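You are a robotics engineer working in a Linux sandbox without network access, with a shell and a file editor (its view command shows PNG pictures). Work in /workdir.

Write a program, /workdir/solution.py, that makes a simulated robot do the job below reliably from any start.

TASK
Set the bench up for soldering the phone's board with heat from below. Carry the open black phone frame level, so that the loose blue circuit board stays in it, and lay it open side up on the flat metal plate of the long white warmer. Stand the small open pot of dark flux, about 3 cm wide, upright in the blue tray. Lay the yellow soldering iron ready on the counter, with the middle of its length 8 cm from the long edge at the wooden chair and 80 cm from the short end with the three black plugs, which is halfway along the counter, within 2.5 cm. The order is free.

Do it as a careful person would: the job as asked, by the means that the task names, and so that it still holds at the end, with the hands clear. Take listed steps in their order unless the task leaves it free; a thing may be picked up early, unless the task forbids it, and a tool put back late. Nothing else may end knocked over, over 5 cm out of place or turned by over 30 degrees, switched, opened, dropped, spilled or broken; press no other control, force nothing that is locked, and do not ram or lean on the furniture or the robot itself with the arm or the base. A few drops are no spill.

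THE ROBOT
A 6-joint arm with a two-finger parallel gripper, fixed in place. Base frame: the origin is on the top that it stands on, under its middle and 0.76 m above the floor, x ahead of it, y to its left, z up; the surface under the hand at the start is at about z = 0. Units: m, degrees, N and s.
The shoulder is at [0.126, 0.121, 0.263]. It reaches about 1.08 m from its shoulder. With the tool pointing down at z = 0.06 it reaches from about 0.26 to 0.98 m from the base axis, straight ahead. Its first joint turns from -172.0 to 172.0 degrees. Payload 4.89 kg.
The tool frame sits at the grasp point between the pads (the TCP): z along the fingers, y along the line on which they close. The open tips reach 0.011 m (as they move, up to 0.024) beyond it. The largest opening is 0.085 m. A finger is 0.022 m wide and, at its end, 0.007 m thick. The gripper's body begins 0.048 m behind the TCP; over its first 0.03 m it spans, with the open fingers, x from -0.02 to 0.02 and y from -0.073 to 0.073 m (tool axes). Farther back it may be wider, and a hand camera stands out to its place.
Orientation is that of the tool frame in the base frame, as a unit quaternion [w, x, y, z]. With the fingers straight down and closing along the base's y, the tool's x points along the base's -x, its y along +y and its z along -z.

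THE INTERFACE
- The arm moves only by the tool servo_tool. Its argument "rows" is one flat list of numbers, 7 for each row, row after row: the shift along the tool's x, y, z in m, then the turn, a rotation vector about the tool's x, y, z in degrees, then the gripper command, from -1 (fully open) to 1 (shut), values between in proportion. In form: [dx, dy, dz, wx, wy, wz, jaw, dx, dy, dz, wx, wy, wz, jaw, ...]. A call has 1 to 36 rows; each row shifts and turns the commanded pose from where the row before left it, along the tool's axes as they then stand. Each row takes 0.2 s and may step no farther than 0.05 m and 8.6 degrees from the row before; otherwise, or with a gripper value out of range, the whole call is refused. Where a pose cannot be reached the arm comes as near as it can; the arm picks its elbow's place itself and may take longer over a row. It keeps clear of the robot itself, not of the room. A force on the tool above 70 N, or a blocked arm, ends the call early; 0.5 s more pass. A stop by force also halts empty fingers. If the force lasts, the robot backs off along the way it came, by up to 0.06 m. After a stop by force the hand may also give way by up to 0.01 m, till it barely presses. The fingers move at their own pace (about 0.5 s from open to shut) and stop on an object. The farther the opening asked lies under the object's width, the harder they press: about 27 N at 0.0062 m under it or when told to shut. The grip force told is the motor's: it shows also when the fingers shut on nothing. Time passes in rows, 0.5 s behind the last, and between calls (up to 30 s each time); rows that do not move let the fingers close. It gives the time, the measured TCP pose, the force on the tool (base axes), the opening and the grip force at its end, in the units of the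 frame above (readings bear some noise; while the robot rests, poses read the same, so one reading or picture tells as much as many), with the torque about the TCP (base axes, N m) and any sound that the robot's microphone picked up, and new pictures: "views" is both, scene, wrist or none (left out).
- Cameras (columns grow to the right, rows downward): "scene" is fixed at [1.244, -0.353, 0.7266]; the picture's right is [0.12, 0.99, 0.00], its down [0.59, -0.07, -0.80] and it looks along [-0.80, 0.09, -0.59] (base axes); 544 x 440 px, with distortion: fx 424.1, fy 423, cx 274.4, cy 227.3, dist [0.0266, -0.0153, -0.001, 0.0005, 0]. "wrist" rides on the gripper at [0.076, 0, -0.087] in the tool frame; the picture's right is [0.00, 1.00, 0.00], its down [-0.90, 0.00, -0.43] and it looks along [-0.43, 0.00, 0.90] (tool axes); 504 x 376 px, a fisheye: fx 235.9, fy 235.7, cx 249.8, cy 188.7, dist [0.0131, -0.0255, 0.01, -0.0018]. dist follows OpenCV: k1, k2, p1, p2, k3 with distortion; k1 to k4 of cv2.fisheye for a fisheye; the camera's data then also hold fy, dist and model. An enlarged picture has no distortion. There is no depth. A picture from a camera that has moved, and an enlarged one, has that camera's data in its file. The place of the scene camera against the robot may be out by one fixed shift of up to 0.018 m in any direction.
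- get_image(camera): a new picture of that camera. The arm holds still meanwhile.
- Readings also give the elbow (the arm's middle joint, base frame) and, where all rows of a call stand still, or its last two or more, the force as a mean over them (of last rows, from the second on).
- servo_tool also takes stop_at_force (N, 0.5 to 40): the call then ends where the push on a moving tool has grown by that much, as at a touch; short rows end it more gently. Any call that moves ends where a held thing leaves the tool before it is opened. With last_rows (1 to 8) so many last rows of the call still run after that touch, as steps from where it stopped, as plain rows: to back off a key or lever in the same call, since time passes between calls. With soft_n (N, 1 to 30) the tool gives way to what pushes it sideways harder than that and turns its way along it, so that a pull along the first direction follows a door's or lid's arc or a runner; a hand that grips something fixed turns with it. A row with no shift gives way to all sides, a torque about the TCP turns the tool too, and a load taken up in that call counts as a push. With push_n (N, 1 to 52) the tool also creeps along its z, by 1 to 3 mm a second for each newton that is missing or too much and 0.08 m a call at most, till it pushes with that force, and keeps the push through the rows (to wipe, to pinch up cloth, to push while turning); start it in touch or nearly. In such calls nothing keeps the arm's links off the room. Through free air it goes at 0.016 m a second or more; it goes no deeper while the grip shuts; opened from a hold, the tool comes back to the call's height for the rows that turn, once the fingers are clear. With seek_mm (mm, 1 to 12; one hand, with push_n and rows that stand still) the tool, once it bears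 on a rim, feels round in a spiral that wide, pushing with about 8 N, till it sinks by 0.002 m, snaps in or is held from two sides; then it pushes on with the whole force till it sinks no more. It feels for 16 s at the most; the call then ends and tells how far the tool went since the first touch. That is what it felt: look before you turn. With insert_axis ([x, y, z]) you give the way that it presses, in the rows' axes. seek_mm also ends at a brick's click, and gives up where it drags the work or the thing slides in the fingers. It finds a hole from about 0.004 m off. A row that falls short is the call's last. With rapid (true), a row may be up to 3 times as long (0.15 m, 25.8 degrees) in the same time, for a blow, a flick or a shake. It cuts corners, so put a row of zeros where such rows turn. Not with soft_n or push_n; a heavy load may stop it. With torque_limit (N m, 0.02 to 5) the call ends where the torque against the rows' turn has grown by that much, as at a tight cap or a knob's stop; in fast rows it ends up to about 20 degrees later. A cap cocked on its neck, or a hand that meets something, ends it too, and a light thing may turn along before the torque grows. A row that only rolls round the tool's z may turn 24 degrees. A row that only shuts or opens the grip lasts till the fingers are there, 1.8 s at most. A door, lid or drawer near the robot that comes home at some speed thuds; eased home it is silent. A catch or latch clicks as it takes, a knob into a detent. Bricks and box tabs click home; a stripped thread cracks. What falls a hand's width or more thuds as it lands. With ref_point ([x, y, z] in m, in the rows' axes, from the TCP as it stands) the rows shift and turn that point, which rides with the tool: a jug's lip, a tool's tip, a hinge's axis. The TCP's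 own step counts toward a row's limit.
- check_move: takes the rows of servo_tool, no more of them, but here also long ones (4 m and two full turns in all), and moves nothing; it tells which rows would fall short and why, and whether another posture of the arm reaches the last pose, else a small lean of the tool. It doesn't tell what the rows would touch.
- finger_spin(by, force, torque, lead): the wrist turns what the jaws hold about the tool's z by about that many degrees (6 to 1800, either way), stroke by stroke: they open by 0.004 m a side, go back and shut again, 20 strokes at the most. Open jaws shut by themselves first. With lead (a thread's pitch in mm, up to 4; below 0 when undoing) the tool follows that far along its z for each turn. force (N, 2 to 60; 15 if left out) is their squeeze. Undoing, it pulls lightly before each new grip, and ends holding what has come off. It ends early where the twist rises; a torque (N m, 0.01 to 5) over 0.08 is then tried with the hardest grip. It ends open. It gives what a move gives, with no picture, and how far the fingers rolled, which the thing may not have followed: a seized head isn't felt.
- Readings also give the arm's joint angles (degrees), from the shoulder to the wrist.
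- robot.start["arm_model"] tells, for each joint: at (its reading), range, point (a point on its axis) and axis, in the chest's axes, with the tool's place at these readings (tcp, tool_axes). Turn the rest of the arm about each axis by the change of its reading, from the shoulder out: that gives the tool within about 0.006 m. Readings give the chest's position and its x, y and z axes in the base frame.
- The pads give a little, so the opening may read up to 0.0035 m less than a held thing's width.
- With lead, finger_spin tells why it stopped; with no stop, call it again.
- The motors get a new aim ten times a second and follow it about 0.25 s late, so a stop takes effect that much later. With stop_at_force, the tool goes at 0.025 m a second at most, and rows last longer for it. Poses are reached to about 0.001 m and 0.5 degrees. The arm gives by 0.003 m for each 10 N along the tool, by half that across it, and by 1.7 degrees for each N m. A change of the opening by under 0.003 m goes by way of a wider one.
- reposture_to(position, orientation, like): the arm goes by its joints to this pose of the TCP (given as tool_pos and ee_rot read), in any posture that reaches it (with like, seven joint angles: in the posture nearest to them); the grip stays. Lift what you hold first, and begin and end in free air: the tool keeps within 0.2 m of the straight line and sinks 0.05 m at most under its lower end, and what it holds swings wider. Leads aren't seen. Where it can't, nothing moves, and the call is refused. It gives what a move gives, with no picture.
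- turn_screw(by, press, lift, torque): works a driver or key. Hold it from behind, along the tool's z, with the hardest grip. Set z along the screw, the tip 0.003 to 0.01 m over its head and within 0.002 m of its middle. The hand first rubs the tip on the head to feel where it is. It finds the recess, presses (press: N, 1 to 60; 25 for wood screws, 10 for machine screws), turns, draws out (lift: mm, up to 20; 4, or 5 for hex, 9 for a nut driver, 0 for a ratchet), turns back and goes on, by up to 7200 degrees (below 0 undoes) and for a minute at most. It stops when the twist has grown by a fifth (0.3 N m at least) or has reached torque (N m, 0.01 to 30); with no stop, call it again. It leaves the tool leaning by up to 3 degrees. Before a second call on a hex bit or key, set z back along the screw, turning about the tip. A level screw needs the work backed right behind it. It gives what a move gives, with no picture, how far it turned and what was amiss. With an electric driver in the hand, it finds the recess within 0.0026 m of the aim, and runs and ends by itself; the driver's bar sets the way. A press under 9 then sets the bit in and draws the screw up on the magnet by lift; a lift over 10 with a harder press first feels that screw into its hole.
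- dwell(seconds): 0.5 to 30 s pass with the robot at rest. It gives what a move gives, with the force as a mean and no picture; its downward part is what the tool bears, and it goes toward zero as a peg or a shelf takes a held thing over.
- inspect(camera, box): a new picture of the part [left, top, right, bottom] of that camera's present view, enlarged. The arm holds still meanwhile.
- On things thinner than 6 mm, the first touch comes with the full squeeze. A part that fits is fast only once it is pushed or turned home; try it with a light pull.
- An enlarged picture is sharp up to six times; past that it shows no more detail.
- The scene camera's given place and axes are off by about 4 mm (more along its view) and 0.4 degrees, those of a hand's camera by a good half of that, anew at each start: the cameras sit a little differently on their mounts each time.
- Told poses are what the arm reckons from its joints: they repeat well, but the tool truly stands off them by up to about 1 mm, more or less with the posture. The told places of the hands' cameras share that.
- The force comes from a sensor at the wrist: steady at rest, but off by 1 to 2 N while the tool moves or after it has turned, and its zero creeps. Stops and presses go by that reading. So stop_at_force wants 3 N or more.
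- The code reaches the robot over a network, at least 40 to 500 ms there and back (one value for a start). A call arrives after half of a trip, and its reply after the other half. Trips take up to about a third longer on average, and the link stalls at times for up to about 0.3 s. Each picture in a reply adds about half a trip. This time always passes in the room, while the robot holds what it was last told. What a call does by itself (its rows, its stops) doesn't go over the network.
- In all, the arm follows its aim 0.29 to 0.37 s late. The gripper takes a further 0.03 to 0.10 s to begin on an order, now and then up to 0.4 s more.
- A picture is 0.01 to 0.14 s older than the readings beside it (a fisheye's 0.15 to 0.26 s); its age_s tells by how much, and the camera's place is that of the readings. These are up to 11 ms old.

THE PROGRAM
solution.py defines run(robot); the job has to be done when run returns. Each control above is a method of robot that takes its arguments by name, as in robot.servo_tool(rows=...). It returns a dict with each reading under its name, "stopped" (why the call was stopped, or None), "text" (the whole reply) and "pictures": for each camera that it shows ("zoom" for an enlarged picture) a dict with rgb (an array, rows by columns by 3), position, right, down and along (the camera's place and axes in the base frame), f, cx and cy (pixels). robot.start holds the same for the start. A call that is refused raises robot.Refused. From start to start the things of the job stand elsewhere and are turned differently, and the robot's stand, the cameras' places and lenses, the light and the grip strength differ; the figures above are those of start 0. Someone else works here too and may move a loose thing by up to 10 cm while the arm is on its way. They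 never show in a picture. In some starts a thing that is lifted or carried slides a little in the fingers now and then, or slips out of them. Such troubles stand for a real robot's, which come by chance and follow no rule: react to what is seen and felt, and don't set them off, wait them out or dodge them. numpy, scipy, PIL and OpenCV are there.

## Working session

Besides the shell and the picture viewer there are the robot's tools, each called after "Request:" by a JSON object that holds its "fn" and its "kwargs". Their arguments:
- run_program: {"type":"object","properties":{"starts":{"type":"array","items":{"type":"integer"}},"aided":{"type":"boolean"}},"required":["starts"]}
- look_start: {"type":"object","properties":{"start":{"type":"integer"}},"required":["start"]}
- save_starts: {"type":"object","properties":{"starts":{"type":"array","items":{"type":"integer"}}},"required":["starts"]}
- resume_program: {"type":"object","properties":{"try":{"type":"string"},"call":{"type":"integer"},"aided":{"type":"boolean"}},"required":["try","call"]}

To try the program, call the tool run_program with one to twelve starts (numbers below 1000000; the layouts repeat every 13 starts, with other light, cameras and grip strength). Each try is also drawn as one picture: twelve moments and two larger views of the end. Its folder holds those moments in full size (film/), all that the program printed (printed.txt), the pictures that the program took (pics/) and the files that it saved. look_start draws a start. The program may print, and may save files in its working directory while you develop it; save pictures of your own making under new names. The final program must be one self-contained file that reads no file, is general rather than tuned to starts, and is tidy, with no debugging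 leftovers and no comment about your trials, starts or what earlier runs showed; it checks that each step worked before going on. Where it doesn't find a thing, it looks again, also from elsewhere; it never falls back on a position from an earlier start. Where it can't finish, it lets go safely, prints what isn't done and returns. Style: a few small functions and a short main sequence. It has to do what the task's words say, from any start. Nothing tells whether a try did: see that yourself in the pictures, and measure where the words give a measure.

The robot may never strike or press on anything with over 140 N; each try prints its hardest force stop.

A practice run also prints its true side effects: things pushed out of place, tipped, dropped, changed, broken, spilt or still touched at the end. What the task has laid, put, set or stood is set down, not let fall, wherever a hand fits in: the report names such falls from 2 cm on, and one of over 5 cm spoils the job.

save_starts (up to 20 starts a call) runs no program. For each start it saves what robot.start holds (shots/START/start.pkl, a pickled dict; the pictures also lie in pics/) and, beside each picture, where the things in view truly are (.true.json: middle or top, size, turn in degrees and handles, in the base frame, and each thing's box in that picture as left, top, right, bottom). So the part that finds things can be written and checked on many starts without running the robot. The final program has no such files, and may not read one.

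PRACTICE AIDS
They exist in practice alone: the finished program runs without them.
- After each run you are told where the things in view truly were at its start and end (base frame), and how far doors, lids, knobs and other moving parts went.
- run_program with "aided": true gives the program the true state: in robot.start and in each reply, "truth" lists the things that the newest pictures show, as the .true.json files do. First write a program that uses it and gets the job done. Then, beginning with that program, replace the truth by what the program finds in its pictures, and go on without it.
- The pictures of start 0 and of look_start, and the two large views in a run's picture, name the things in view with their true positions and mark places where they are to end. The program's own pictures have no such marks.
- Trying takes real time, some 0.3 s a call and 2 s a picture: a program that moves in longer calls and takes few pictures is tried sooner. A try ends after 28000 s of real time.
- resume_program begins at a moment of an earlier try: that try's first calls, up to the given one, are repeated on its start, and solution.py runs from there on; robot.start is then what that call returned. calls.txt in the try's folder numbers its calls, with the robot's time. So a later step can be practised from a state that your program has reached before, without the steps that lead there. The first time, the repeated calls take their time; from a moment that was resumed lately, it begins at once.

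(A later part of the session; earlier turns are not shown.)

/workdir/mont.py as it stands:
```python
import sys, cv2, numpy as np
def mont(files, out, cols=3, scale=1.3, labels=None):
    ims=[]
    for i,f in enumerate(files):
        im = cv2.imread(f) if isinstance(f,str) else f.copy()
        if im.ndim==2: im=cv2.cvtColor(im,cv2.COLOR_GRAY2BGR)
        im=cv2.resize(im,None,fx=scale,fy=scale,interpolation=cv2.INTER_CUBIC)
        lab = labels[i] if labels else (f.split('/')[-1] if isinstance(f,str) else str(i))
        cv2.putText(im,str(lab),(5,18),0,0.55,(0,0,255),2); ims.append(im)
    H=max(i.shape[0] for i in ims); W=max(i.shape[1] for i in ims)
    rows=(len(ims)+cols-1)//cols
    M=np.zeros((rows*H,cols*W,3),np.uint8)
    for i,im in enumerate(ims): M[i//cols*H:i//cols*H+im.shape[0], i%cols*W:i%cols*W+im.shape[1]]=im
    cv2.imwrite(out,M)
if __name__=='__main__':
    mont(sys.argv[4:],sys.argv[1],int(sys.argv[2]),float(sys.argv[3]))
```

View /workdir/tmp/a.png

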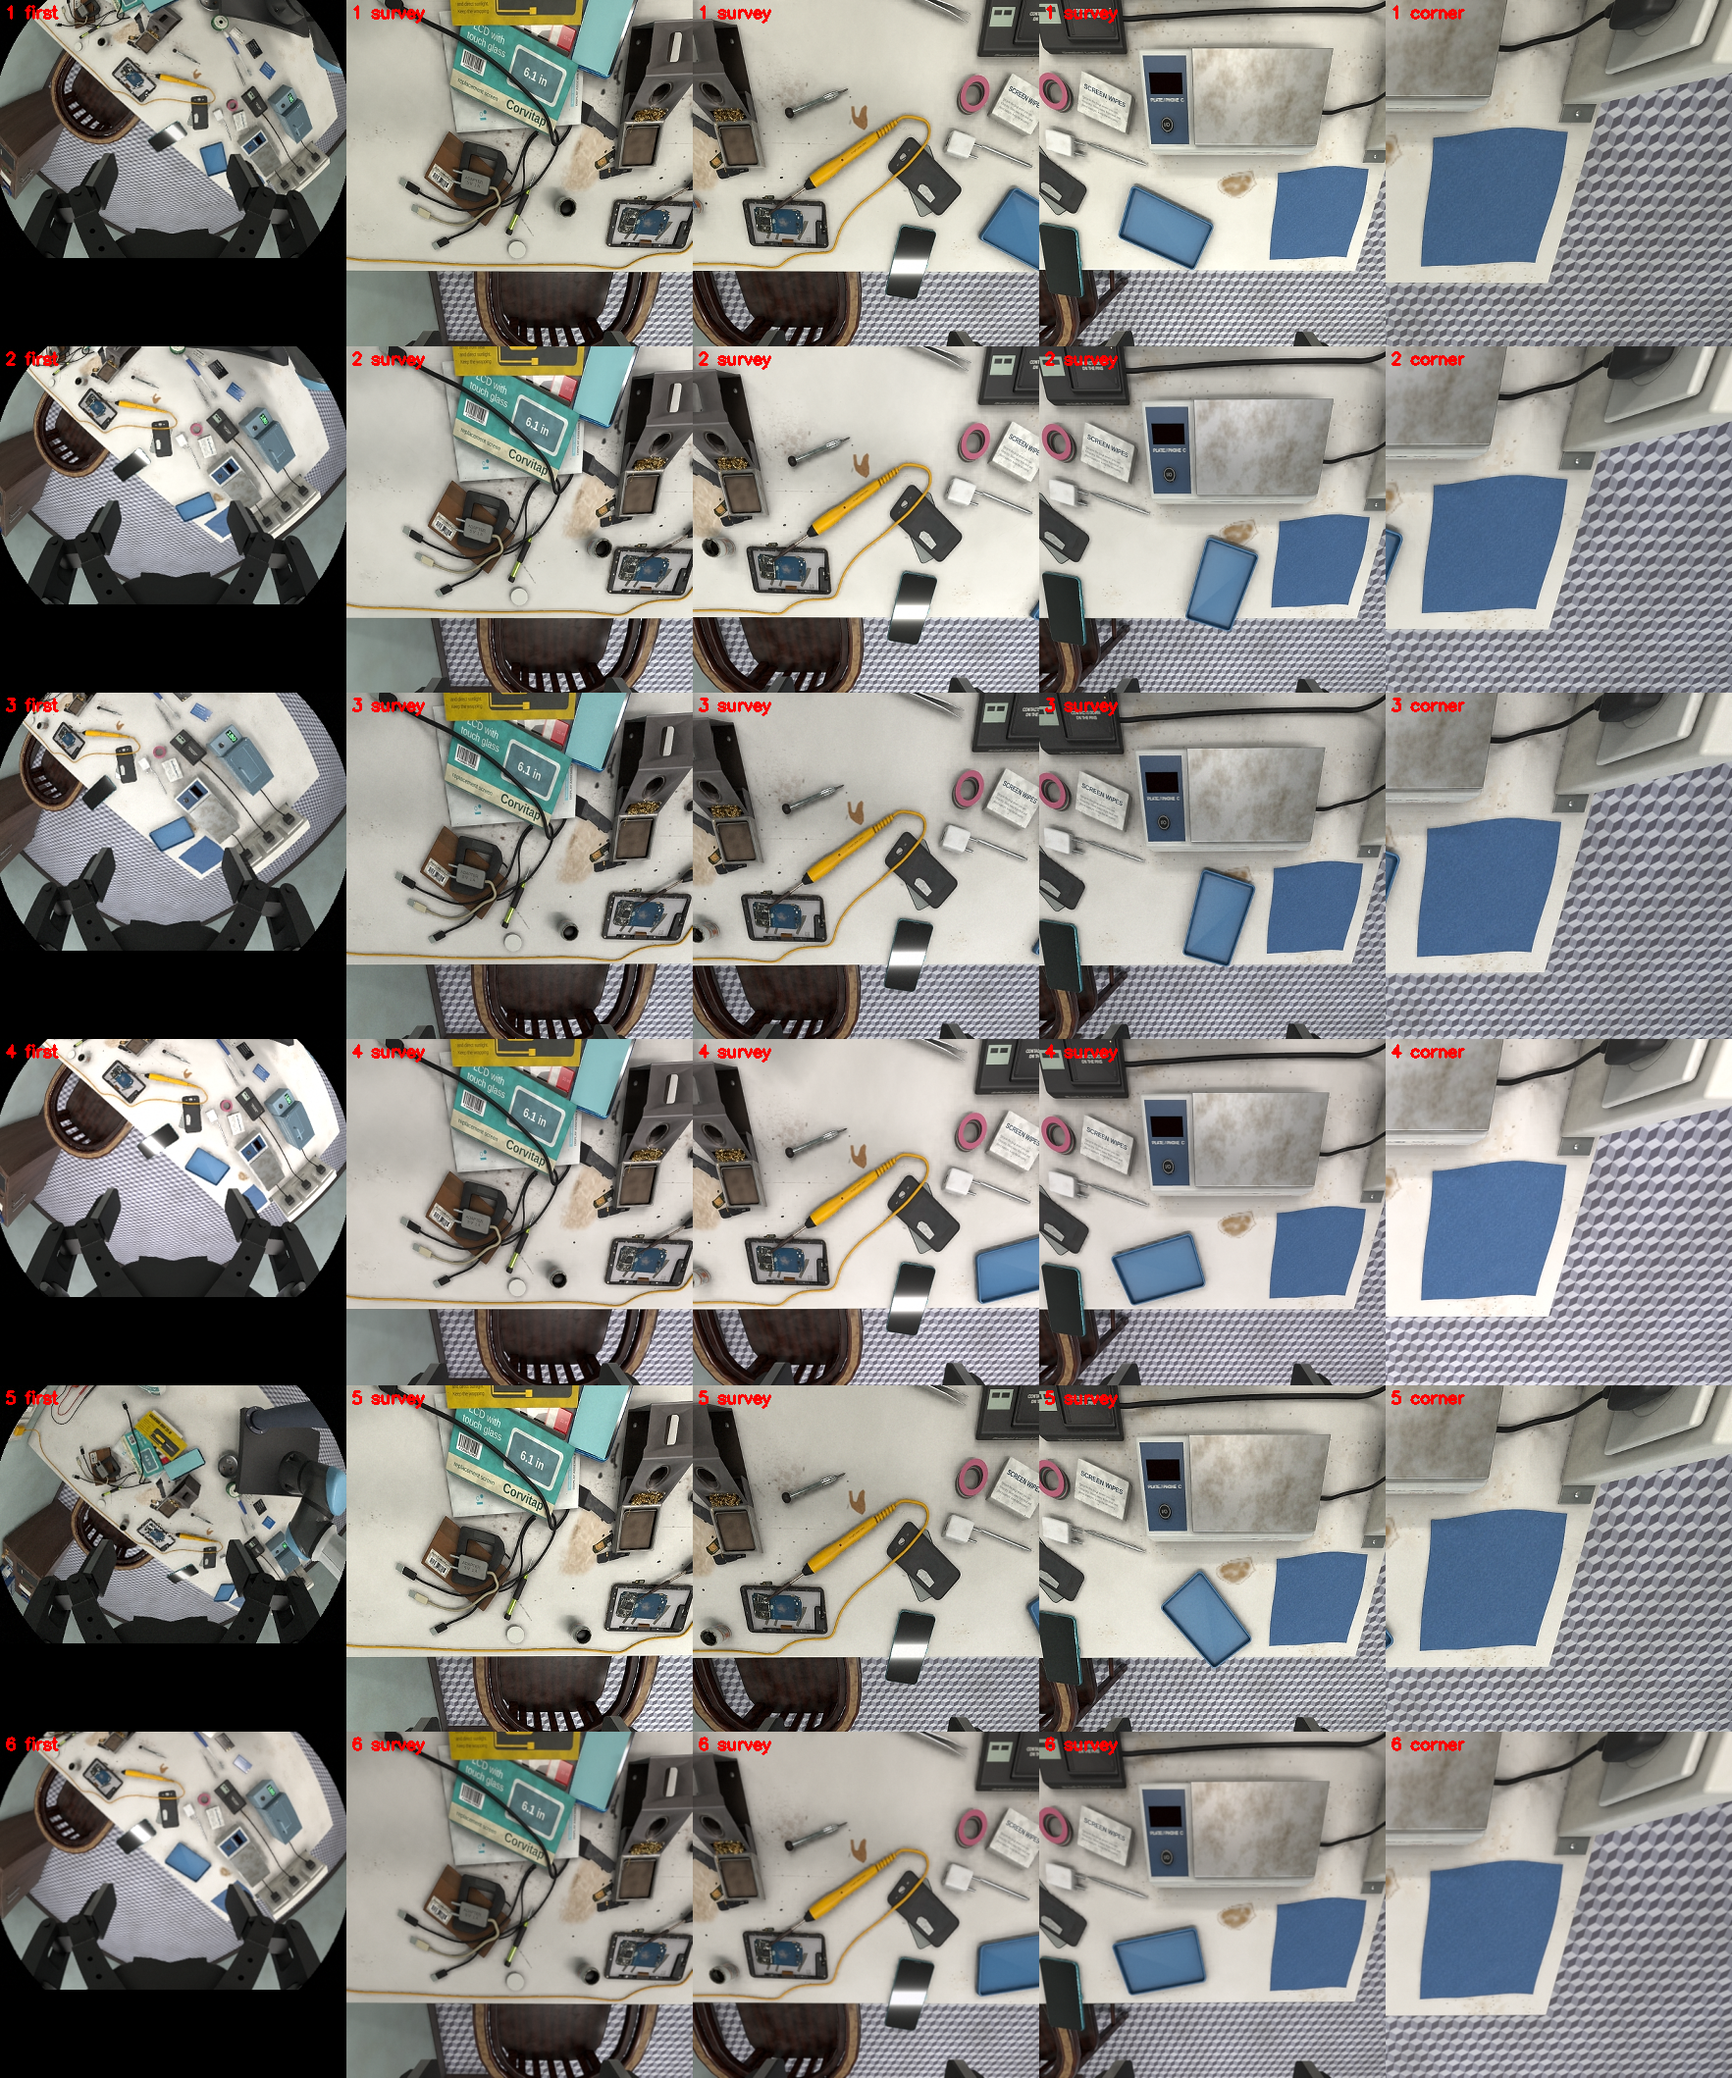

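```bash
cd /workdir && cat > vis.py <<'E'
import cv2
import numpy as np
from scipy.ndimage import map_coordinates
from scipy.optimize import minimize


def unit(degrees):
    return np.array([np.cos(np.radians(degrees)), np.sin(np.radians(degrees))])


def heading(vector):
    return np.degrees(np.arctan2(vector[1], vector[0]))


def wrap(angle, period=360):
    return (angle + period / 2) % period - period / 2


def axes(degrees):
    return np.array([unit(degrees), unit(degrees + 90)])


def ramp(value, low, high):
    return np.clip((value - low) / (high - low), 0, 1)


def in_camera(picture, points):
    return (points - picture["position"]) @ np.array([picture["right"], picture["down"], picture["along"]]).T


def project(picture, points):
    x, y, z = np.moveaxis(in_camera(picture, points), -1, 0)
    if picture.get("model") == "fisheye":
        radius = np.maximum(np.hypot(x, y), 1e-9)
        angle = np.arctan2(radius, z)
        scale = angle * (1 + sum(k * angle ** (2 * i + 2) for i, k in enumerate(picture["dist"]))) / radius
    else:
        scale = 1 / np.maximum(z, 1e-6)
    return np.stack([picture["cx"] + picture["f"] * scale * x,
                     picture["cy"] + picture.get("fy", picture["f"]) * scale * y], -1)


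class View:
    def __init__(self, picture, centre, reach, z, step):
        count = round(reach / step)
        self.step, self.origin = step, np.asarray(centre[:2]) - count * step
        self.xy = self.origin + step * np.stack(np.meshgrid(*[np.arange(2 * count + 1)] * 2), -1)
        points = np.dstack([self.xy, np.full(self.xy.shape[:2], z)])
        pixels = project(picture, points).astype(np.float32)
        image = np.asarray(picture["rgb"], np.float32)
        shrink = picture["f"] * step / (picture["position"][2] - z)
        image = cv2.GaussianBlur(image, (0, 0), max(0.5, 0.4 * shrink))
        rgb = cv2.remap(image, pixels, None, cv2.INTER_LINEAR, borderMode=cv2.BORDER_REPLICATE)
        local = in_camera(picture, points)
        self.seen = ((pixels >= 0) & (pixels <= np.array(image.shape[1::-1]) - 1)).all(-1) & (local[..., 1] < 0.14 * local[..., 2])
        shown = image.reshape(-1, 3)[::7]
        low, high = np.percentile(shown.min(1), [75, 95])
        self.rgb = rgb / np.median(shown[(shown.min(1) >= low) & (shown.min(1) <= high)], axis=0)
E
cat > dev.py <<'E'
import pickle, glob, numpy as np, cv2
from mont import mont
def shots(tags, runs=None):
    for d in runs or sorted(glob.glob('runs/009_*')+glob.glob('runs/017_*')):
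        for s in pickle.load(open(d+'/shots.pkl','rb')):
            if s['tag'] in tags: s['run']=d[5:]; yield s
def tr(s,name):
    for t in (s.get('truth') or [])+(s.get('truth_w') or []):
        if t['name']==name: return np.array(t.get('centre',t.get('top'))), t.get('yaw')
    return None,None
def show(v): return np.clip(v.rgb[::-1,:,::-1]*200*(0.4+0.6*v.seen[::-1,:,None]),0,255).astype(np.uint8)
E
python - <<'E'
from dev import *
from vis import *
ims=[]
for s in shots(['first']):
    p=s['wrist']; v=View(p,p['position'][:2],0.7,0,0.004); ims.append(show(v))
for s in shots(['plate']):
    c,h=tr(s,'warming plate'); v=View(s['zoom'],c[:2]-0.025,0.14,0.06,0.0008); ims.append(show(v))
    if len(ims)==12: break
for s in shots(['frame']):
    c,h=tr(s,'phone frame'); v=View(s['zoom'],c[:2],0.105,0.006,0.0006); ims.append(show(v))
    if len(ims)==18: break
mont(ims,'tmp/a.png',6,0.85)
for s in shots(['survey','all']):
    p=s['zoom']; out=[]
    def col(xy,z):
        v=View(p,xy,0.004,z,0.002); return v.rgb.reshape(-1,3).mean(0).round(2) if v.seen.all() else None
    c,h=tr(s,'blue parts tray')
    if c is not None and s['tag']=='survey' and col(c,0) is not None:
        pl,_=tr(s,'warming plate')
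        if pl is not None: print(s['run'],'tray',col(c,0),'cloth',col(pl[:2]+0.14*unit(45)-0.16*unit(135),0),'panel',col(pl[:2]-0.115*unit(45)+0.036*unit(135),0.055),'plate',col(pl,0.066))
    c,h=tr(s,'yellow soldering iron')
    if c is not None and s['tag']=='survey' and col(c,0) is not None: print('   iron',col(c,0.011),'board',col(tr(s,'blue circuit board')[0],0.004))
E
```

```text
017_start1 tray [0.34 0.57 0.8 ] cloth None panel None plate None
   iron [1.05 0.8  0.09] board [0.28 0.38 0.47]
017_start1 tray [0.45 0.64 0.82] cloth [0.35 0.5  0.71] panel [0.34 0.39 0.49] plate [0.85 0.85 0.84]
   iron [0.98 0.74 0.03] board [0.32 0.44 0.51]
017_start2 tray [0.48 0.66 0.84] cloth [0.34 0.49 0.7 ] panel [0.38 0.46 0.57] plate [0.83 0.84 0.85]
   iron [1.05 0.79 0.11] board [0.39 0.44 0.5 ]
017_start3 tray [0.43 0.62 0.81] cloth [0.35 0.51 0.71] panel [0.36 0.43 0.53] plate [0.81 0.81 0.8 ]
017_start4 tray [0.41 0.62 0.82] cloth None panel None plate None
   iron [1.06 0.81 0.09] board [0.25 0.37 0.47]
017_start4 tray [0.46 0.64 0.83] cloth [0.35 0.5  0.71] panel [0.35 0.41 0.51] plate [0.81 0.82 0.81]
   iron [1.05 0.8  0.11] board [0.36 0.42 0.49]
017_start5 tray [0.47 0.66 0.84] cloth [0.35 0.5  0.71] panel [0.3  0.34 0.42] plate [0.81 0.8  0.79]
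017_start6 tray [0.37 0.59 0.81] cloth None panel None plate None
   iron [1.08 0.81 0.1 ] board [0.32 0.4  0.48]
017_start6 tray [0.42 0.62 0.81] cloth [0.35 0.51 0.72] panel [0.36 0.42 0.52] plate [0.84 0.83 0.81]
```

View /workdir/tmp/a.png

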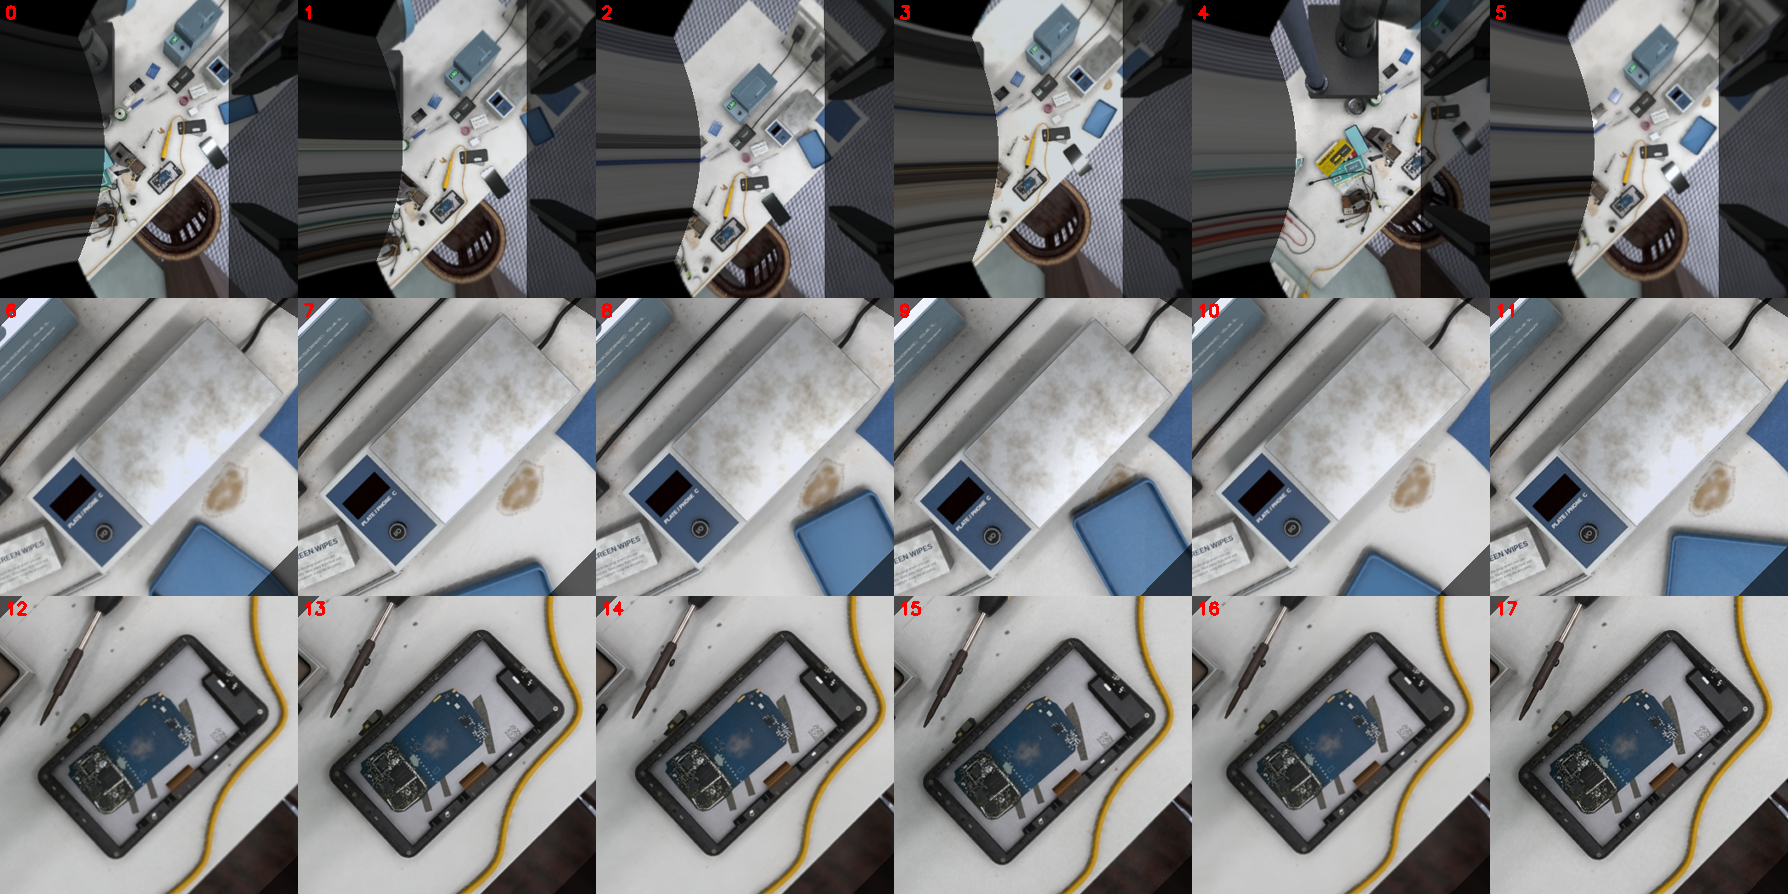

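```bash
cd /workdir && cat > vis.py <<'E'
from collections import namedtuple

import cv2
import numpy as np
from scipy.ndimage import map_coordinates
from scipy.optimize import minimize
from scipy.spatial.transform import Rotation

FRAME, FRAME_TOP = (0.156, 0.086), 0.006
TRAY, TRAY_TOP = (0.160, 0.100), 0.012
PANEL, PANEL_TOP = (0.056, 0.092), 0.055
PLATE, PLATE_TOP, PLATE_FROM_PANEL = (0.170, 0.096), 0.066, 0.118
POT_TOP = 0.047
IRON_AXIS, IRON_MIDDLE = 0.011, 0.033

Pose = namedtuple("Pose", "xy turn score")


def unit(degrees):
    return np.array([np.cos(np.radians(degrees)), np.sin(np.radians(degrees))])


def heading(vector):
    return np.degrees(np.arctan2(vector[1], vector[0]))


def wrap(angle, period=360):
    return (angle + period / 2) % period - period / 2


def axes(degrees):
    return np.array([unit(degrees), unit(degrees + 90)])


def ramp(value, low, high):
    return np.clip((value - low) / (high - low), 0, 1)


def grid(xs, ys):
    return np.stack(np.meshgrid(xs, ys), -1)


def box(size, grow=0.0, at=(0, 0)):
    return lambda p: (np.abs(p - at) <= np.array(size) / 2 + grow).all(-1)


def border(size, inner, outer):
    return lambda p: box(size, outer)(p) & ~box(size, inner)(p)


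def ring(inner, outer):
    return lambda p: (np.linalg.norm(p, axis=-1) >= inner) & (np.linalg.norm(p, axis=-1) <= outer)


def in_camera(picture, points):
    return (points - picture["position"]) @ np.array([picture["right"], picture["down"], picture["along"]]).T


def project(picture, points):
    x, y, z = np.moveaxis(in_camera(picture, points), -1, 0)
    if picture.get("model") == "fisheye":
        radius = np.maximum(np.hypot(x, y), 1e-9)
        angle = np.arctan2(radius, z)
        scale = angle * (1 + sum(k * angle ** (2 * i + 2) for i, k in enumerate(picture["dist"]))) / radius
    else:
        scale = 1 / np.maximum(z, 1e-6)
    return np.stack([picture["cx"] + picture["f"] * scale * x,
                     picture["cy"] + picture.get("fy", picture["f"]) * scale * y], -1)


class View:
    """The level plane at height z round the picture's aim, seen from above, in colours relative to the counter's white."""

    def __init__(self, picture, z, step):
        count = round(picture["reach"] / step)
        span = step * np.arange(-count, count + 1)
        self.step, self.xy = step, picture["aim"] + grid(span, span)
        points = np.dstack([self.xy, np.full(self.xy.shape[:2], z)])
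        pixels = project(picture, points).astype(np.float32)
        x, y, depth = np.moveaxis(in_camera(picture, points), -1, 0)
        image = np.asarray(picture["rgb"], np.float32)
        clear_of_fingers = y < 0.14 * depth
        self.seen = ((pixels >= 0) & (pixels <= np.array(image.shape[1::-1]) - 1)).all(-1) & clear_of_fingers
        colours = image.reshape(-1, 3)[::7]
        low, high = np.percentile(colours.min(1), [75, 95])
        white = np.median(colours[(colours.min(1) >= low) & (colours.min(1) <= high)], axis=0)
        blur = max(0.5, 0.4 * picture["f"] * step / (picture["position"][2] - z))
        self.rgb = cv2.remap(cv2.GaussianBlur(image, (0, 0), blur), pixels, None, cv2.INTER_LINEAR, borderMode=cv2.BORDER_REPLICATE) / white
        red, green, blue = np.moveaxis(self.rgb + 1e-3, -1, 0)
        self.light, self.pale = self.rgb.max(-1), self.rgb.min(-1)
        self.dark = ramp(self.light, 0.55, 0.3)
        self.blue = ramp(1 - red / blue, 0.12, 0.25) * ramp(1 - green / blue, 0.04, 0.1) * ramp(blue, 0.15, 0.25)
        self.yellow = ramp((green - blue) / red, 0.3, 0.5) * ramp(red, 0.4, 0.55) * ramp(green / red, 1.0, 0.9)
        self.bare = ramp(self.pale, 0.4, 0.6)

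    def sample(self, layer, xy):
        cells = (xy - self.xy[0, 0]) / self.step
        return map_coordinates(layer, [cells[..., 1], cells[..., 0]], output=float, order=1, mode="nearest")

    def match(self, parts, radius, turns):
        """The pose with the best weighted sum of mean values; parts are (weight, layer, region in the thing's axes)."""
        span = self.step * np.arange(-round(radius / self.step), round(radius / self.step) + 1)
        best = Pose(None, 0, -np.inf)
        for turn in turns:
            local = grid(span, span) @ axes(turn).T
            total = 0
            for weight, layer, region in parts:
                kernel = region(local).astype(np.float32)
                known = np.where(self.seen, layer, 0.3).astype(np.float32)
                total = total + weight * cv2.filter2D(known, -1, kernel / kernel.sum(), borderType=cv2.BORDER_REPLICATE)
            peak = np.unravel_index(np.argmax(total), total.shape)
            if total[peak] > best.score:
                best = Pose(self.xy[peak], turn, float(total[peak]))
        return best

    def fit(self, layer, pose, outline, normals):
        """Shifts, turns and slightly scales an outline onto the edge where the layer falls off outward."""
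        layer = cv2.GaussianBlur(layer.astype(np.float32), (0, 0), 0.0007 / self.step)

        def misfit(change):
            at, turned = pose.xy + 0.001 * change[:2], axes(pose.turn + change[2])
            edge = outline * (1 + 0.01 * change[3])
            inner, outer = (self.sample(layer, at + (edge + gap * normals) @ turned) for gap in (-0.001, 0.001))
            return np.mean(outer - inner) + 1e-3 * change[3] ** 2

        simplex = np.vstack([np.zeros(4), np.eye(4)])
        change = minimize(misfit, simplex[0], method="Nelder-Mead", options=dict(initial_simplex=simplex, xatol=0.03)).x
        self.scale = change[3]
        return Pose(pose.xy + 0.001 * change[:2], pose.turn + change[2], pose.score)


def rectangle(size):
    """Points on the straight parts of a rectangle's sides, and their outward normals."""
    normals = np.repeat([[1, 0], [0, 1], [-1, 0], [0, -1]], 30, axis=0)
    along = np.tile(np.linspace(-0.8, 0.8, 30), 4)[:, None] * normals[:, ::-1]
    return (normals + along) * size / 2, normals


def find_frame(picture):
    view = View(picture, FRAME_TOP, 0.002)
    pose = view.match([(1, view.dark, border(FRAME, -0.006, 0)), (-1, view.dark, border(FRAME, 0.002, 0.01)),
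                       (0.5, view.bare, border(FRAME, -0.022, -0.01)), (0.5, view.blue, box(FRAME, -0.02))], 0.11, range(0, 180, 2))
    view = View(picture, FRAME_TOP, 0.0006)
    return view.fit(ramp(view.light, 0.7, 0.25), pose, *rectangle(FRAME))


def find_tray(picture):
    view = View(picture, TRAY_TOP, 0.003)
    vivid = view.blue * ramp(view.light - view.pale, 0.15, 0.25)
    return view.match([(1, vivid, box(TRAY, -0.003)), (-1.5, view.blue, border(TRAY, 0.005, 0.02))], 0.125, range(0, 180, 3))


def find_plate(picture):
    """The warmer's plate, from the blue panel with the black display that adjoins it."""
    view = View(picture, PANEL_TOP, 0.002)
    black = ramp(view.light, 0.3, 0.15)
    pose = view.match([(0.5, view.blue, border(PANEL, -0.007, -0.001)), (0.5, black, box((0.034, 0.018), at=(0, 0.016))),
                       (-1, 1 - view.bare, border(PANEL, 0.002, 0.006))], 0.065, range(0, 360, 4))
    view = View(picture, PANEL_TOP, 0.0006)
    pose = view.fit(1 - view.bare, pose, *rectangle(PANEL))
    find_plate.scale = view.scale
    return pose._replace(xy=pose.xy + PLATE_FROM_PANEL * unit(pose.turn))


def find_pot(picture):
    view = View(picture, POT_TOP, 0.001)
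    black = ramp(view.light, 0.4, 0.2)
    return view.match([(1, black, ring(0, 0.01)), (-1.5, view.dark, ring(0.016, 0.023))], 0.024, [0])


def find_iron(picture):
    """The middle of the iron's length and the heading of its tip, from the yellow handle."""
    view = View(picture, IRON_AXIS, 0.001)
    solid = cv2.morphologyEx(((view.yellow > 0.5) & view.seen).astype(np.uint8), cv2.MORPH_CLOSE, np.ones((3, 3)))
    solid = cv2.morphologyEx(solid, cv2.MORPH_OPEN, cv2.getStructuringElement(cv2.MORPH_ELLIPSE, (11, 11)))
    count, labels = cv2.connectedComponents(solid)
    best = Pose(None, 0, -np.inf)
    for label in range(1, count):
        points = view.xy[labels == label]
        centre = points.mean(0)
        turn = heading(np.linalg.svd(points - centre, full_matrices=False)[2][0])
        along, across = ((points - centre) @ axes(turn).T).T
        if np.sum(along > along.max() - 0.035) < np.sum(along < along.min() + 0.035):
            turn, along = turn + 180, -along
        score = 1 - abs(np.ptp(along) - 0.14) / 0.1 - abs(np.ptp(across) - 0.022) / 0.03
        if score > best.score:
            best = Pose(centre + (along.max() - IRON_MIDDLE) * unit(turn), wrap(turn), score)
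            find_iron.size = np.ptp(along), np.ptp(across)
    return best


def find_edge(picture):
    """The longest straight drop from the bright counter, on the side away from the robot; turn points inward."""
    view = View(picture, 0, picture["reach"] / 175)
    slope = np.stack(np.gradient(cv2.GaussianBlur(ramp(view.rgb[..., 0], 0.5, 0.9), (0, 0), 1))[::-1], -1)
    steep = view.seen & (np.linalg.norm(slope, axis=-1) > 0.06)
    points, slope = view.xy[steep], slope[steep]
    best, members = 0, None
    for turn in np.arange(0, 360, 0.5):
        offset = -points @ unit(turn)
        facing = (slope @ unit(turn) > 0.97 * np.linalg.norm(slope, axis=-1)) & (offset > 0.3)
        votes = np.bincount((offset[facing] / view.step).astype(int), slope[facing] @ unit(turn), 3)
        votes = np.convolve(votes, np.ones(3), "same")
        if votes.max() > best:
            best, inward = votes.max(), unit(turn)
            members = facing & (np.abs(offset / view.step - votes.argmax() - 0.5) < 2.5)
    if members is None:
        return Pose(None, 0, -np.inf)
    centre = points[members].mean(0)
    normal = np.linalg.svd(points[members] - centre, full_matrices=False)[2][1]
    return Pose(centre, heading(normal * np.sign(normal @ inward)), best * view.step / picture["reach"])


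def find_corner(picture, edge, outward):
    """Where the counter's top ends, going along its long edge."""
    view = View(picture, 0, 0.001)
    start = edge.xy + ((picture["aim"] - edge.xy) @ outward) * outward
    steps = np.arange(-picture["reach"], picture["reach"], 0.001)
    strip = start + grid(steps, np.arange(0.01, 0.1, 0.002)) @ np.array([outward, unit(edge.turn)])
    top = (view.pale > 0.78) & (view.rgb[..., 2] < 1.04 * view.rgb[..., 0])
    share, seen = (view.sample(layer.astype(float), strip).mean(0) for layer in (top, view.seen))
    find_corner.share = share
    full = np.flatnonzero((share > 0.7) & (seen > 0.9))
    if not len(full) or np.sum(seen[full[-1]:] > 0.9) < 40:
        return None
    return start + steps[full[-1]] * outward
E
cat > dev.py <<'E'
import pickle, glob, numpy as np, cv2
from mont import mont
def shots(tags, runs=None):
    for d in runs or sorted(glob.glob('runs/009_*')+glob.glob('runs/017_*')):
        for s in pickle.load(open(d+'/shots.pkl','rb')):
            if s['tag'] in tags:
                s['run']=d[5:]; s['zoom'].update(aim=s['centre'][:2],reach=s['radius']); s['wrist'].update(aim=s['wrist']['position'][:2],reach=0.7); yield s
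def tr(s,name):
    for t in (s.get('truth') or [])+(s.get('truth_w') or []):
        if t['name']==name: return np.array(t.get('centre',t.get('top'))), t.get('yaw')
    return None,None
def show(v): return np.clip(v.rgb[::-1,:,::-1]*200*(0.4+0.6*v.seen[::-1,:,None]),0,255).astype(np.uint8)
E
cat > t1.py <<'E'
from dev import *
from vis import *
import time,sys,collections
for f,name,per,tags in [(find_frame,'phone frame',180,['survey','frame','frame done','iron done','pot']),(find_tray,'blue parts tray',180,['survey','tray','pot done','corner','plate']),(find_plate,'warming plate',360,['survey','plate','frame done']),(find_pot,'small flux pot',1,['survey','pot','pot done','iron done','plate']),(find_iron,'yellow soldering iron',360,['survey','iron','iron done'])]:
    if len(sys.argv)>1 and sys.argv[1] not in name: continue
    print(name); R=collections.defaultdict(list); t0=time.time(); n=0
    for s in shots(tags):
        p=f(s['zoom']); c,h=tr(s,name); n+=1
        if p.xy is None: R['none'].append(0); continue
        if c is not None and np.linalg.norm(p.xy-c[:2])<0.025:
            e=(p.xy-c[:2])@axes(45).T*1000
            R[s['tag']].append(f"{p.score:.2f}({e[0]:.1f},{e[1]:.1f},{wrap(p.turn-h,per):.1f})")
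        else:
            inside=c is not None and np.linalg.norm(c[:2]-s['centre'][:2])<s['radius']-0.06
            R['MISS' if inside else 'false'].append(round(p.score,2))
    for k,v in R.items(): print('  ',k,*(sorted(v)[-5:] if k=='false' else v[:14]))
    print('   time',round((time.time()-t0)/n,2))
E
python t1.py
```

```text
phone frame
   false 0.88 0.88 0.89 0.89 0.92
   iron done 1.24(1.2,-1.0,0.7) 1.34(0.4,1.7,0.3) 1.28(5.0,-0.1,0.5) 1.32(-4.7,-0.2,1.1) 1.20(2.4,4.5,0.6) 1.40(-2.5,1.2,0.8) 1.26(-2.0,2.3,0.5)
   frame 1.23(1.1,-1.8,1.0) 1.33(0.4,1.7,0.7) 1.27(3.7,-1.1,0.8) 1.29(-5.2,-0.3,1.4) 1.16(0.6,2.2,1.0) 1.35(-1.5,2.4,1.2) 1.28(-1.5,1.9,0.7)
   frame done 0.98(14.3,-0.9,1.2) 0.98(19.3,6.5,0.0) 0.98(18.4,2.2,0.4) 0.98(8.6,2.5,1.6) 0.97(11.9,4.2,0.7) 0.96(16.7,6.8,1.5) 0.99(12.5,4.2,1.0)
   survey 1.12(2.2,1.4,0.3) 1.32(1.6,2.1,0.5) 1.11(4.9,-0.3,0.3) 1.29(6.1,-0.5,0.6) 1.12(-7.3,2.2,1.2) 1.33(-4.3,-0.4,1.0) 1.09(-2.3,3.1,0.5) 1.23(3.8,3.0,0.7) 1.14(0.1,3.6,0.6) 1.39(-2.5,1.9,0.7) 1.11(-2.5,0.5,0.2) 1.28(-1.1,1.9,0.3)
   pot 0.82(1.0,1.5,0.3) 1.07(5.9,0.2,0.5) 0.97(-6.3,1.5,1.0) 0.69(-3.6,1.9,0.4) 1.04(-1.7,3.1,0.7) 1.12(-1.8,1.7,0.3)
   time 1.44
blue parts tray
   false 0.62 0.62 0.62 0.62 0.62
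   tray 0.95(2.1,-6.4,-1.0) 0.96(-0.0,4.2,-2.0) 0.96(6.4,-6.4,0.0) 0.95(-6.4,-2.1,2.0) 0.95(-0.0,4.2,0.0) 0.97(-0.0,4.2,0.0) 0.96(-0.0,4.2,-1.0)
   pot done 0.84(4.2,-4.2,-1.0) 0.84(2.1,-2.1,1.0) 0.85(6.4,-6.4,0.0) 0.85(-2.1,-2.1,-2.0) 0.82(0.0,0.0,0.0) 0.87(2.1,2.1,0.0) 0.84(-0.0,4.2,-1.0)
   survey 0.55(-20.9,1.4,-20.0) 0.99(-0.6,3.5,-2.0) 0.99(5.7,-1.4,0.0) 0.99(-2.0,0.7,-1.0) 0.37(-8.9,0.7,0.0) 0.99(0.8,4.9,0.0) 0.99(0.1,-0.0,0.0) 0.36(-13.1,-0.7,5.0) 0.99(0.8,3.5,-1.0)
   plate 0.52(-12.7,11.3,-16.0)
   time 0.25
warming plate
   plate 0.95(-3.5,-2.7,0.0) 0.94(-5.2,1.1,-0.2) 0.95(-0.8,-0.0,-0.0) 0.93(-9.6,0.2,0.4) 0.93(-2.6,3.3,0.1) 0.92(-7.7,2.6,0.1) 0.94(-6.2,1.5,-0.2)
   frame done 0.94(-3.6,-2.3,0.2) 0.92(-5.2,1.1,-0.1) 0.94(-0.4,0.5,0.1) 0.94(-9.3,0.1,0.3) 0.95(-2.4,3.6,0.1) 0.92(-7.9,1.5,0.1) 0.96(-6.1,1.5,-0.1)
   false 0.32 0.32 0.32 0.32 0.32
   survey 0.91(-3.9,1.2,-0.1) 0.93(-0.7,-0.5,0.2) 0.92(-10.4,1.7,0.4) 0.93(-3.3,1.4,0.1) 0.92(-7.3,2.4,0.1) 0.90(-5.2,-0.1,-0.4)
   time 0.81
small flux pot
   false 0.66 0.66 0.66 0.66 0.67
   pot 0.94(0.0,0.0,0.0) 0.95(-0.7,2.1,0.0) 0.97(3.5,0.7,0.0) 0.89(-5.7,1.4,0.0) 0.98(0.7,3.5,0.0) 0.89(-2.1,3.5,0.0) 0.90(-2.1,3.5,0.0)
   pot done 0.76(2.1,-4.9,0.0) 0.76(1.4,0.0,0.0) 0.78(3.5,-3.5,0.0) 0.80(-3.5,-3.5,0.0) 0.80(0.7,-0.7,0.0) 0.77(0.0,-1.4,0.0) 0.80(-0.7,-0.7,0.0)
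   survey 0.95(2.6,0.7,0.0) 0.94(3.3,-1.4,0.0) 0.97(8.1,-2.1,0.0) 0.82(-2.3,1.4,0.0) 0.83(0.5,1.4,0.0) 0.82(4.1,2.1,0.0) 0.85(1.2,-2.1,0.0) 0.62(0.3,2.8,0.0)
   time 0.06
yellow soldering iron
   iron 0.86(3.1,-1.8,0.7) 0.87(4.0,-2.3,0.4) 0.91(3.4,1.9,0.5) 0.91(3.1,1.6,0.2) 0.90(6.8,-0.6,0.7) 0.89(7.1,-0.4,0.1) 0.89(-2.5,1.2,1.0) 0.89(-2.2,0.7,0.7) 0.85(3.6,3.7,0.7) 0.85(3.7,3.0,0.1) 0.91(-0.3,2.7,0.8) 0.92(1.5,2.1,0.9) 0.88(1.0,2.5,0.4) 0.88(1.1,1.8,-0.4)
   iron done 0.87(3.5,-2.1,-0.1) 0.87(3.9,-3.1,0.1) 0.91(2.4,1.4,0.2) 0.90(2.9,2.3,0.0) 0.89(7.2,-0.4,0.1) 0.89(6.4,0.2,-0.2) 0.89(-2.3,1.0,0.7) 0.90(-3.0,1.3,0.4) 0.86(4.1,3.1,0.0) 0.87(2.5,3.8,0.5) 0.93(0.7,2.0,0.8) 0.93(0.8,2.1,0.8) 0.88(0.6,2.2,-0.4) 0.88(0.6,2.0,-0.2)
   false 0.54 0.57 0.59 0.67 0.8
   survey 0.92(2.8,2.4,0.1) 0.91(6.5,-0.5,0.2) 0.91(-3.2,1.1,0.5) 0.88(4.4,3.1,0.2) 0.94(-1.0,3.1,0.3) 0.90(0.5,2.1,-0.1)
   none 0 0 0 0 0 0
   time 0.06
```

```bash
cd /workdir && cat > t2.py <<'E'
from dev import *
from vis import *
import json,time
A=axes(45)
for run in sorted(glob.glob('runs/017_*')):
    S=list(shots(['first','all','survey','corner','iron done'],[run]))
    c,_=tr(S[1],'repair counter'); goal=c[:2]+[0.113,0.028]
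    uv=lambda p:(p-goal)@A.T+[0,0.08]
    out=[]
    for s in S:
        t=time.time(); e=find_edge(s['wrist'] if s['tag']=='first' else s['zoom'])
        out.append(f"{s['tag'][:3]} {e.score:.2f} v{uv(e.xy)[1]*1000:.0f} {e.turn-135:.1f}")
        if s['tag']=='corner':
            k=find_corner(s['zoom'],e,unit(e.turn-90)); out.append(f'CORNER {uv(k).round(4)} after {np.sort(find_corner.share[-90:])[-1]:.2f}')
    print(run[-1],' | '.join(out),round(time.time()-t,2))
for n in range(13):
    if n==7: continue
    T={}
    for f in glob.glob(f'shots/{n}/pics/*.true.json'):
        j=json.load(open(f)); 
        for t in (j if isinstance(j,list) else j.get('things',j.get('truth'))): T[t['name']]=t
    if 'small flux pot' in T and 'phone frame' in T:
        g=np.array(T['phone frame']['centre'][:2])+[0.049,0.028]
        print(n,((np.array(T['small flux pot']['centre'][:2])-g)@A.T+[0,0.08]).round(3),end='; ')
    for k,t in T.items():
        if 'cap' in k or 'lid' in k and 'bath' not in k: cap=(k,t.get('size'))
for s in shots(['pot near']):
    for t in s['truth']:
        if 'cap' in t['name'] or 'lid' in t['name']: print(t['name'],t.get('size'),t.get('centre'))
for s in shots(['plate']): find_plate(s['zoom']); print(round(find_plate.scale,1),end=' ')
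print([ (j['range']) for j in pickle.load(open('shots/0/start.pkl','rb'))['arm_model']['joints']] if 'joints' in pickle.load(open('shots/0/start.pkl','rb'))['arm_model'] else pickle.load(open('shots/0/start.pkl','rb'))['arm_model'])
E
python t2.py
```

```text
Traceback (most recent call last):
  File "/workdir/t2.py", line 14, in <module>
    k=find_corner(s['zoom'],e,unit(e.turn-90)); out.append(f'CORNER {uv(k).round(4)} after {np.sort(find_corner.share[-90:])[-1]:.2f}')
                                                                     ~~^^^
  File "/workdir/t2.py", line 8, in <lambda>
    uv=lambda p:(p-goal)@A.T+[0,0.08]
                 ~^~~~~
TypeError: unsupported operand type(s) for -: 'NoneType' and 'float'
```

```bash
cd /workdir && python - <<'E'
from dev import *
from vis import *
ims=[]
for s in shots(['corner'],sorted(glob.glob('runs/017_*'))):
    v=View(s['zoom'],0,0.001); ims.append(show(v))
    e=find_edge(s['zoom']); k=find_corner(s['zoom'],e,unit(e.turn-90)); print(e,k,find_corner.share[::15].round(1))
mont(ims,'tmp/a.png',6,0.7)
E
```

```text
Pose(xy=array([ 0.83802131, -0.00955677]), turn=np.float64(-134.93893696622754), score=np.float64(0.7002823146003716)) None [0.3 0.3 0.1 0.3 0.3 0.5 0.7 1.  1.  1.  1.  1.  1.  1.  1.  1.  1.  1.
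 1.  1.  1.  1.  0.9 0.9]
Pose(xy=array([ 0.80429432, -0.04279366]), turn=np.float64(-134.85538572014826), score=np.float64(0.6926935052678331)) None [0.2 0.3 0.1 0.3 0.4 0.6 0.7 1.  1.  1.  1.  0.4 0.4 0.3 0.3 0.3 0.6 0.8
 0.9 1.  1.  1.  0.9 0.9]
Pose(xy=array([0.8658084 , 0.02376384]), turn=np.float64(-134.60448868228957), score=np.float64(0.6385810480833989)) None [0.3 0.3 0.1 0.3 0.4 0.5 0.7 1.  1.  1.  1.  1.  1.  1.  0.3 0.3 0.3 0.3
 0.4 0.6 0.7 0.9 0.9 0.9]
Pose(xy=array([0.80019407, 0.02520111]), turn=np.float64(-134.62589696539322), score=np.float64(0.6017377518626505)) None [0.2 0.3 0.2 0.2 0.4 0.6 0.6 0.9 1.  1.  1.  1.  1.  1.  1.  1.  1.  1.
 1.  1.  1.  1.  0.9 0.9]
Pose(xy=array([ 0.83465492, -0.00929524]), turn=np.float64(-134.50410421955647), score=np.float64(0.6117632965001815)) None [0.1 0.1 0.  0.1 0.2 0.4 0.6 0.9 0.7 0.3 0.3 0.9 1.  1.  1.  1.  1.  1.
 1.  1.  1.  1.  0.9 0.9]
Pose(xy=array([0.87105427, 0.02401863]), turn=np.float64(-134.9207109897309), score=np.float64(0.6727485551142031)) None [0.2 0.2 0.2 0.3 0.3 0.5 0.6 1.  1.  1.  1.  1.  1.  1.  1.  1.  1.  1.
 1.  1.  1.  1.  0.9 0.9]
```

View /workdir/tmp/a.png

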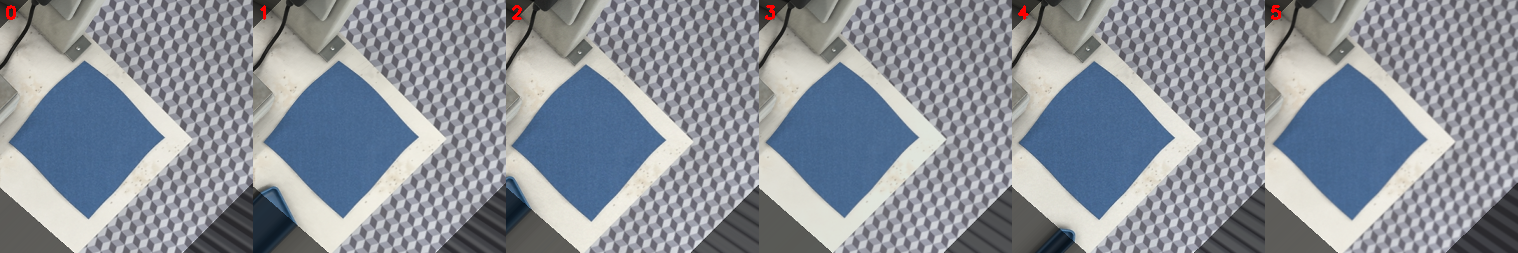

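```bash
cd /workdir && python - <<'E'
s=open('vis.py').read()
s=s.replace("cv2.GaussianBlur(ramp(view.rgb[..., 0], 0.5, 0.9), (0, 0), 1))","cv2.GaussianBlur(top, (0, 0), 1))")
s=s.replace("    slope = np.stack(np.gradient(","    top = np.maximum(ramp(view.rgb[..., 0], 0.5, 0.9), view.blue * ramp(view.light - view.pale, 0.2, 0.3))\n    slope = np.stack(np.gradient(")
open('vis.py','w').write(s)
s=open('t2.py').read()
s=s.replace("        if s['tag']=='corner':","        if s is S[3]: mid=e\n        if s['tag']=='corner':\n            e=mid")
open('t2.py','w').write(s)
E
python t2.py
```

```text
1 fir 0.77 v5 -0.1 | all 0.72 v1 -0.7 | sur 1.16 v1 -0.4 | sur 0.62 v1 -0.6 | sur 0.40 v136 -25.3 | cor 0.44 v-6 29.6 | CORNER [ 0.803  -0.0078] after 0.33 | iro 0.68 v0 -0.3 | iro 1.07 v2 -0.3 0.35
2 fir 0.62 v6 0.0 | all 0.73 v-0 -0.6 | sur 1.23 v0 -0.1 | sur 0.69 v-2 -1.5 | sur 0.43 v376 2.5 | cor 0.43 v-7 29.7 | CORNER [ 0.8034 -0.0209] after 0.33 | iro 0.72 v0 -0.1 | iro 1.04 v-0 -0.1 0.41
3 fir 0.58 v-2 0.6 | all 0.78 v-1 0.1 | sur 1.10 v1 0.4 | sur 0.71 v-0 -0.4 | sur 0.37 v378 2.4 | cor 0.43 v13 30.3 | CORNER [ 0.7955 -0.005 ] after 0.31 | iro 0.63 v0 0.5 | iro 1.02 v0 0.3 0.34
4 fir 0.70 v7 0.1 | all 0.72 v5 0.0 | sur 1.18 v5 0.0 | sur 0.68 v5 0.1 | sur 0.41 v141 14.9 | cor 0.43 v-2 29.9 | CORNER [0.7991 0.0062] after 0.30 | iro 0.76 v7 -0.1 | iro 0.97 v5 -0.2 0.39
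5 fir 0.52 v-1 0.3 | all 0.74 v-0 -0.3 | sur 1.10 v2 0.1 | sur 0.69 v-1 -1.1 | sur 0.40 v348 0.3 | cor 0.44 v11 30.1 | CORNER [ 0.8002 -0.0152] after 0.23 | iro 0.66 v-0 0.2 | iro 0.98 v1 0.1 0.39
6 fir 0.59 v1 -0.7 | all 0.76 v-1 -0.9 | sur 1.12 v1 -0.4 | sur 0.64 v-1 -1.6 | sur 0.47 v154 10.5 | cor 0.39 v6 29.9 | CORNER [ 0.7981 -0.0224] after 0.35 | iro 0.63 v1 -0.2 | iro 0.97 v2 -0.3 0.35
0 [-0.364  0.034]; 1 [-0.223  0.128]; 2 [-0.168  0.139]; 3 [-0.206  0.075]; 4 [-0.233  0.071]; 5 [-0.186  0.054]; 6 [-0.171  0.066]; 8 [-0.216  0.032]; 9 [-0.187  0.051]; 10 [-0.227  0.057]; 11 [-0.196  0.037]; 12 [-0.235  0.147]; white flux pot cap [0.035, 0.034, 0.01] [0.221, -0.701, 0.005]
white flux pot cap [0.035, 0.034, 0.01] [0.221, -0.701, 0.005]
white flux pot cap [0.035, 0.034, 0.01] [0.256, -0.666, 0.005]
white flux pot cap [0.035, 0.034, 0.01] [0.185, -0.666, 0.005]
white flux pot cap [0.035, 0.034, 0.01] [0.221, -0.701, 0.005]
white flux pot cap [0.035, 0.034, 0.01] [0.256, -0.666, 0.005]
0.2 1.8 0.8 1.4 -0.3 0.4 0.6 {'at': [-28.57, 1.34, 0.0, 112.2, 113.52, 90.0, -28.57], 'range': [[-170.0, 170.0], [-95.0, 112.0], [0.0, 0.0], [2.0, 164.0], [-66.0, 273.0], [-170.0, 170.0], [-175.0, 175.0]], 'point': [[0.06, 0.0, 0.0], [0.126, 0.1212, 0.0], [0.126, 0.1212, 0.0], [0.0721, 0.0014, 0.4249], [0.3877, -0.1705, 0.2684], [0.4484, -0.0589, 0.2684], [0.5362, -0.1067, 0.1684]], 'axis': [[0.0, 0.0, 1.0], [0.4782, 0.8783, 0.0], [0.0, 0.0, 0.0], [0.4782, 0.8783, 0.0], [-0.4782, -0.8783, 0.0], [-0.8783, 0.4782, 0.0003], [-0.0002, 0.0002, -1.0]], 'slides': [False, False, False, False, False, False, False], 'tcp': [0.5362, -0.1067, 0.0263], 'tool_axes': [[-1.0, -0.0001, 0.0002], [-0.0001, 1.0, 0.0002], [-0.0002, 0.0002, -1.0]]}
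```

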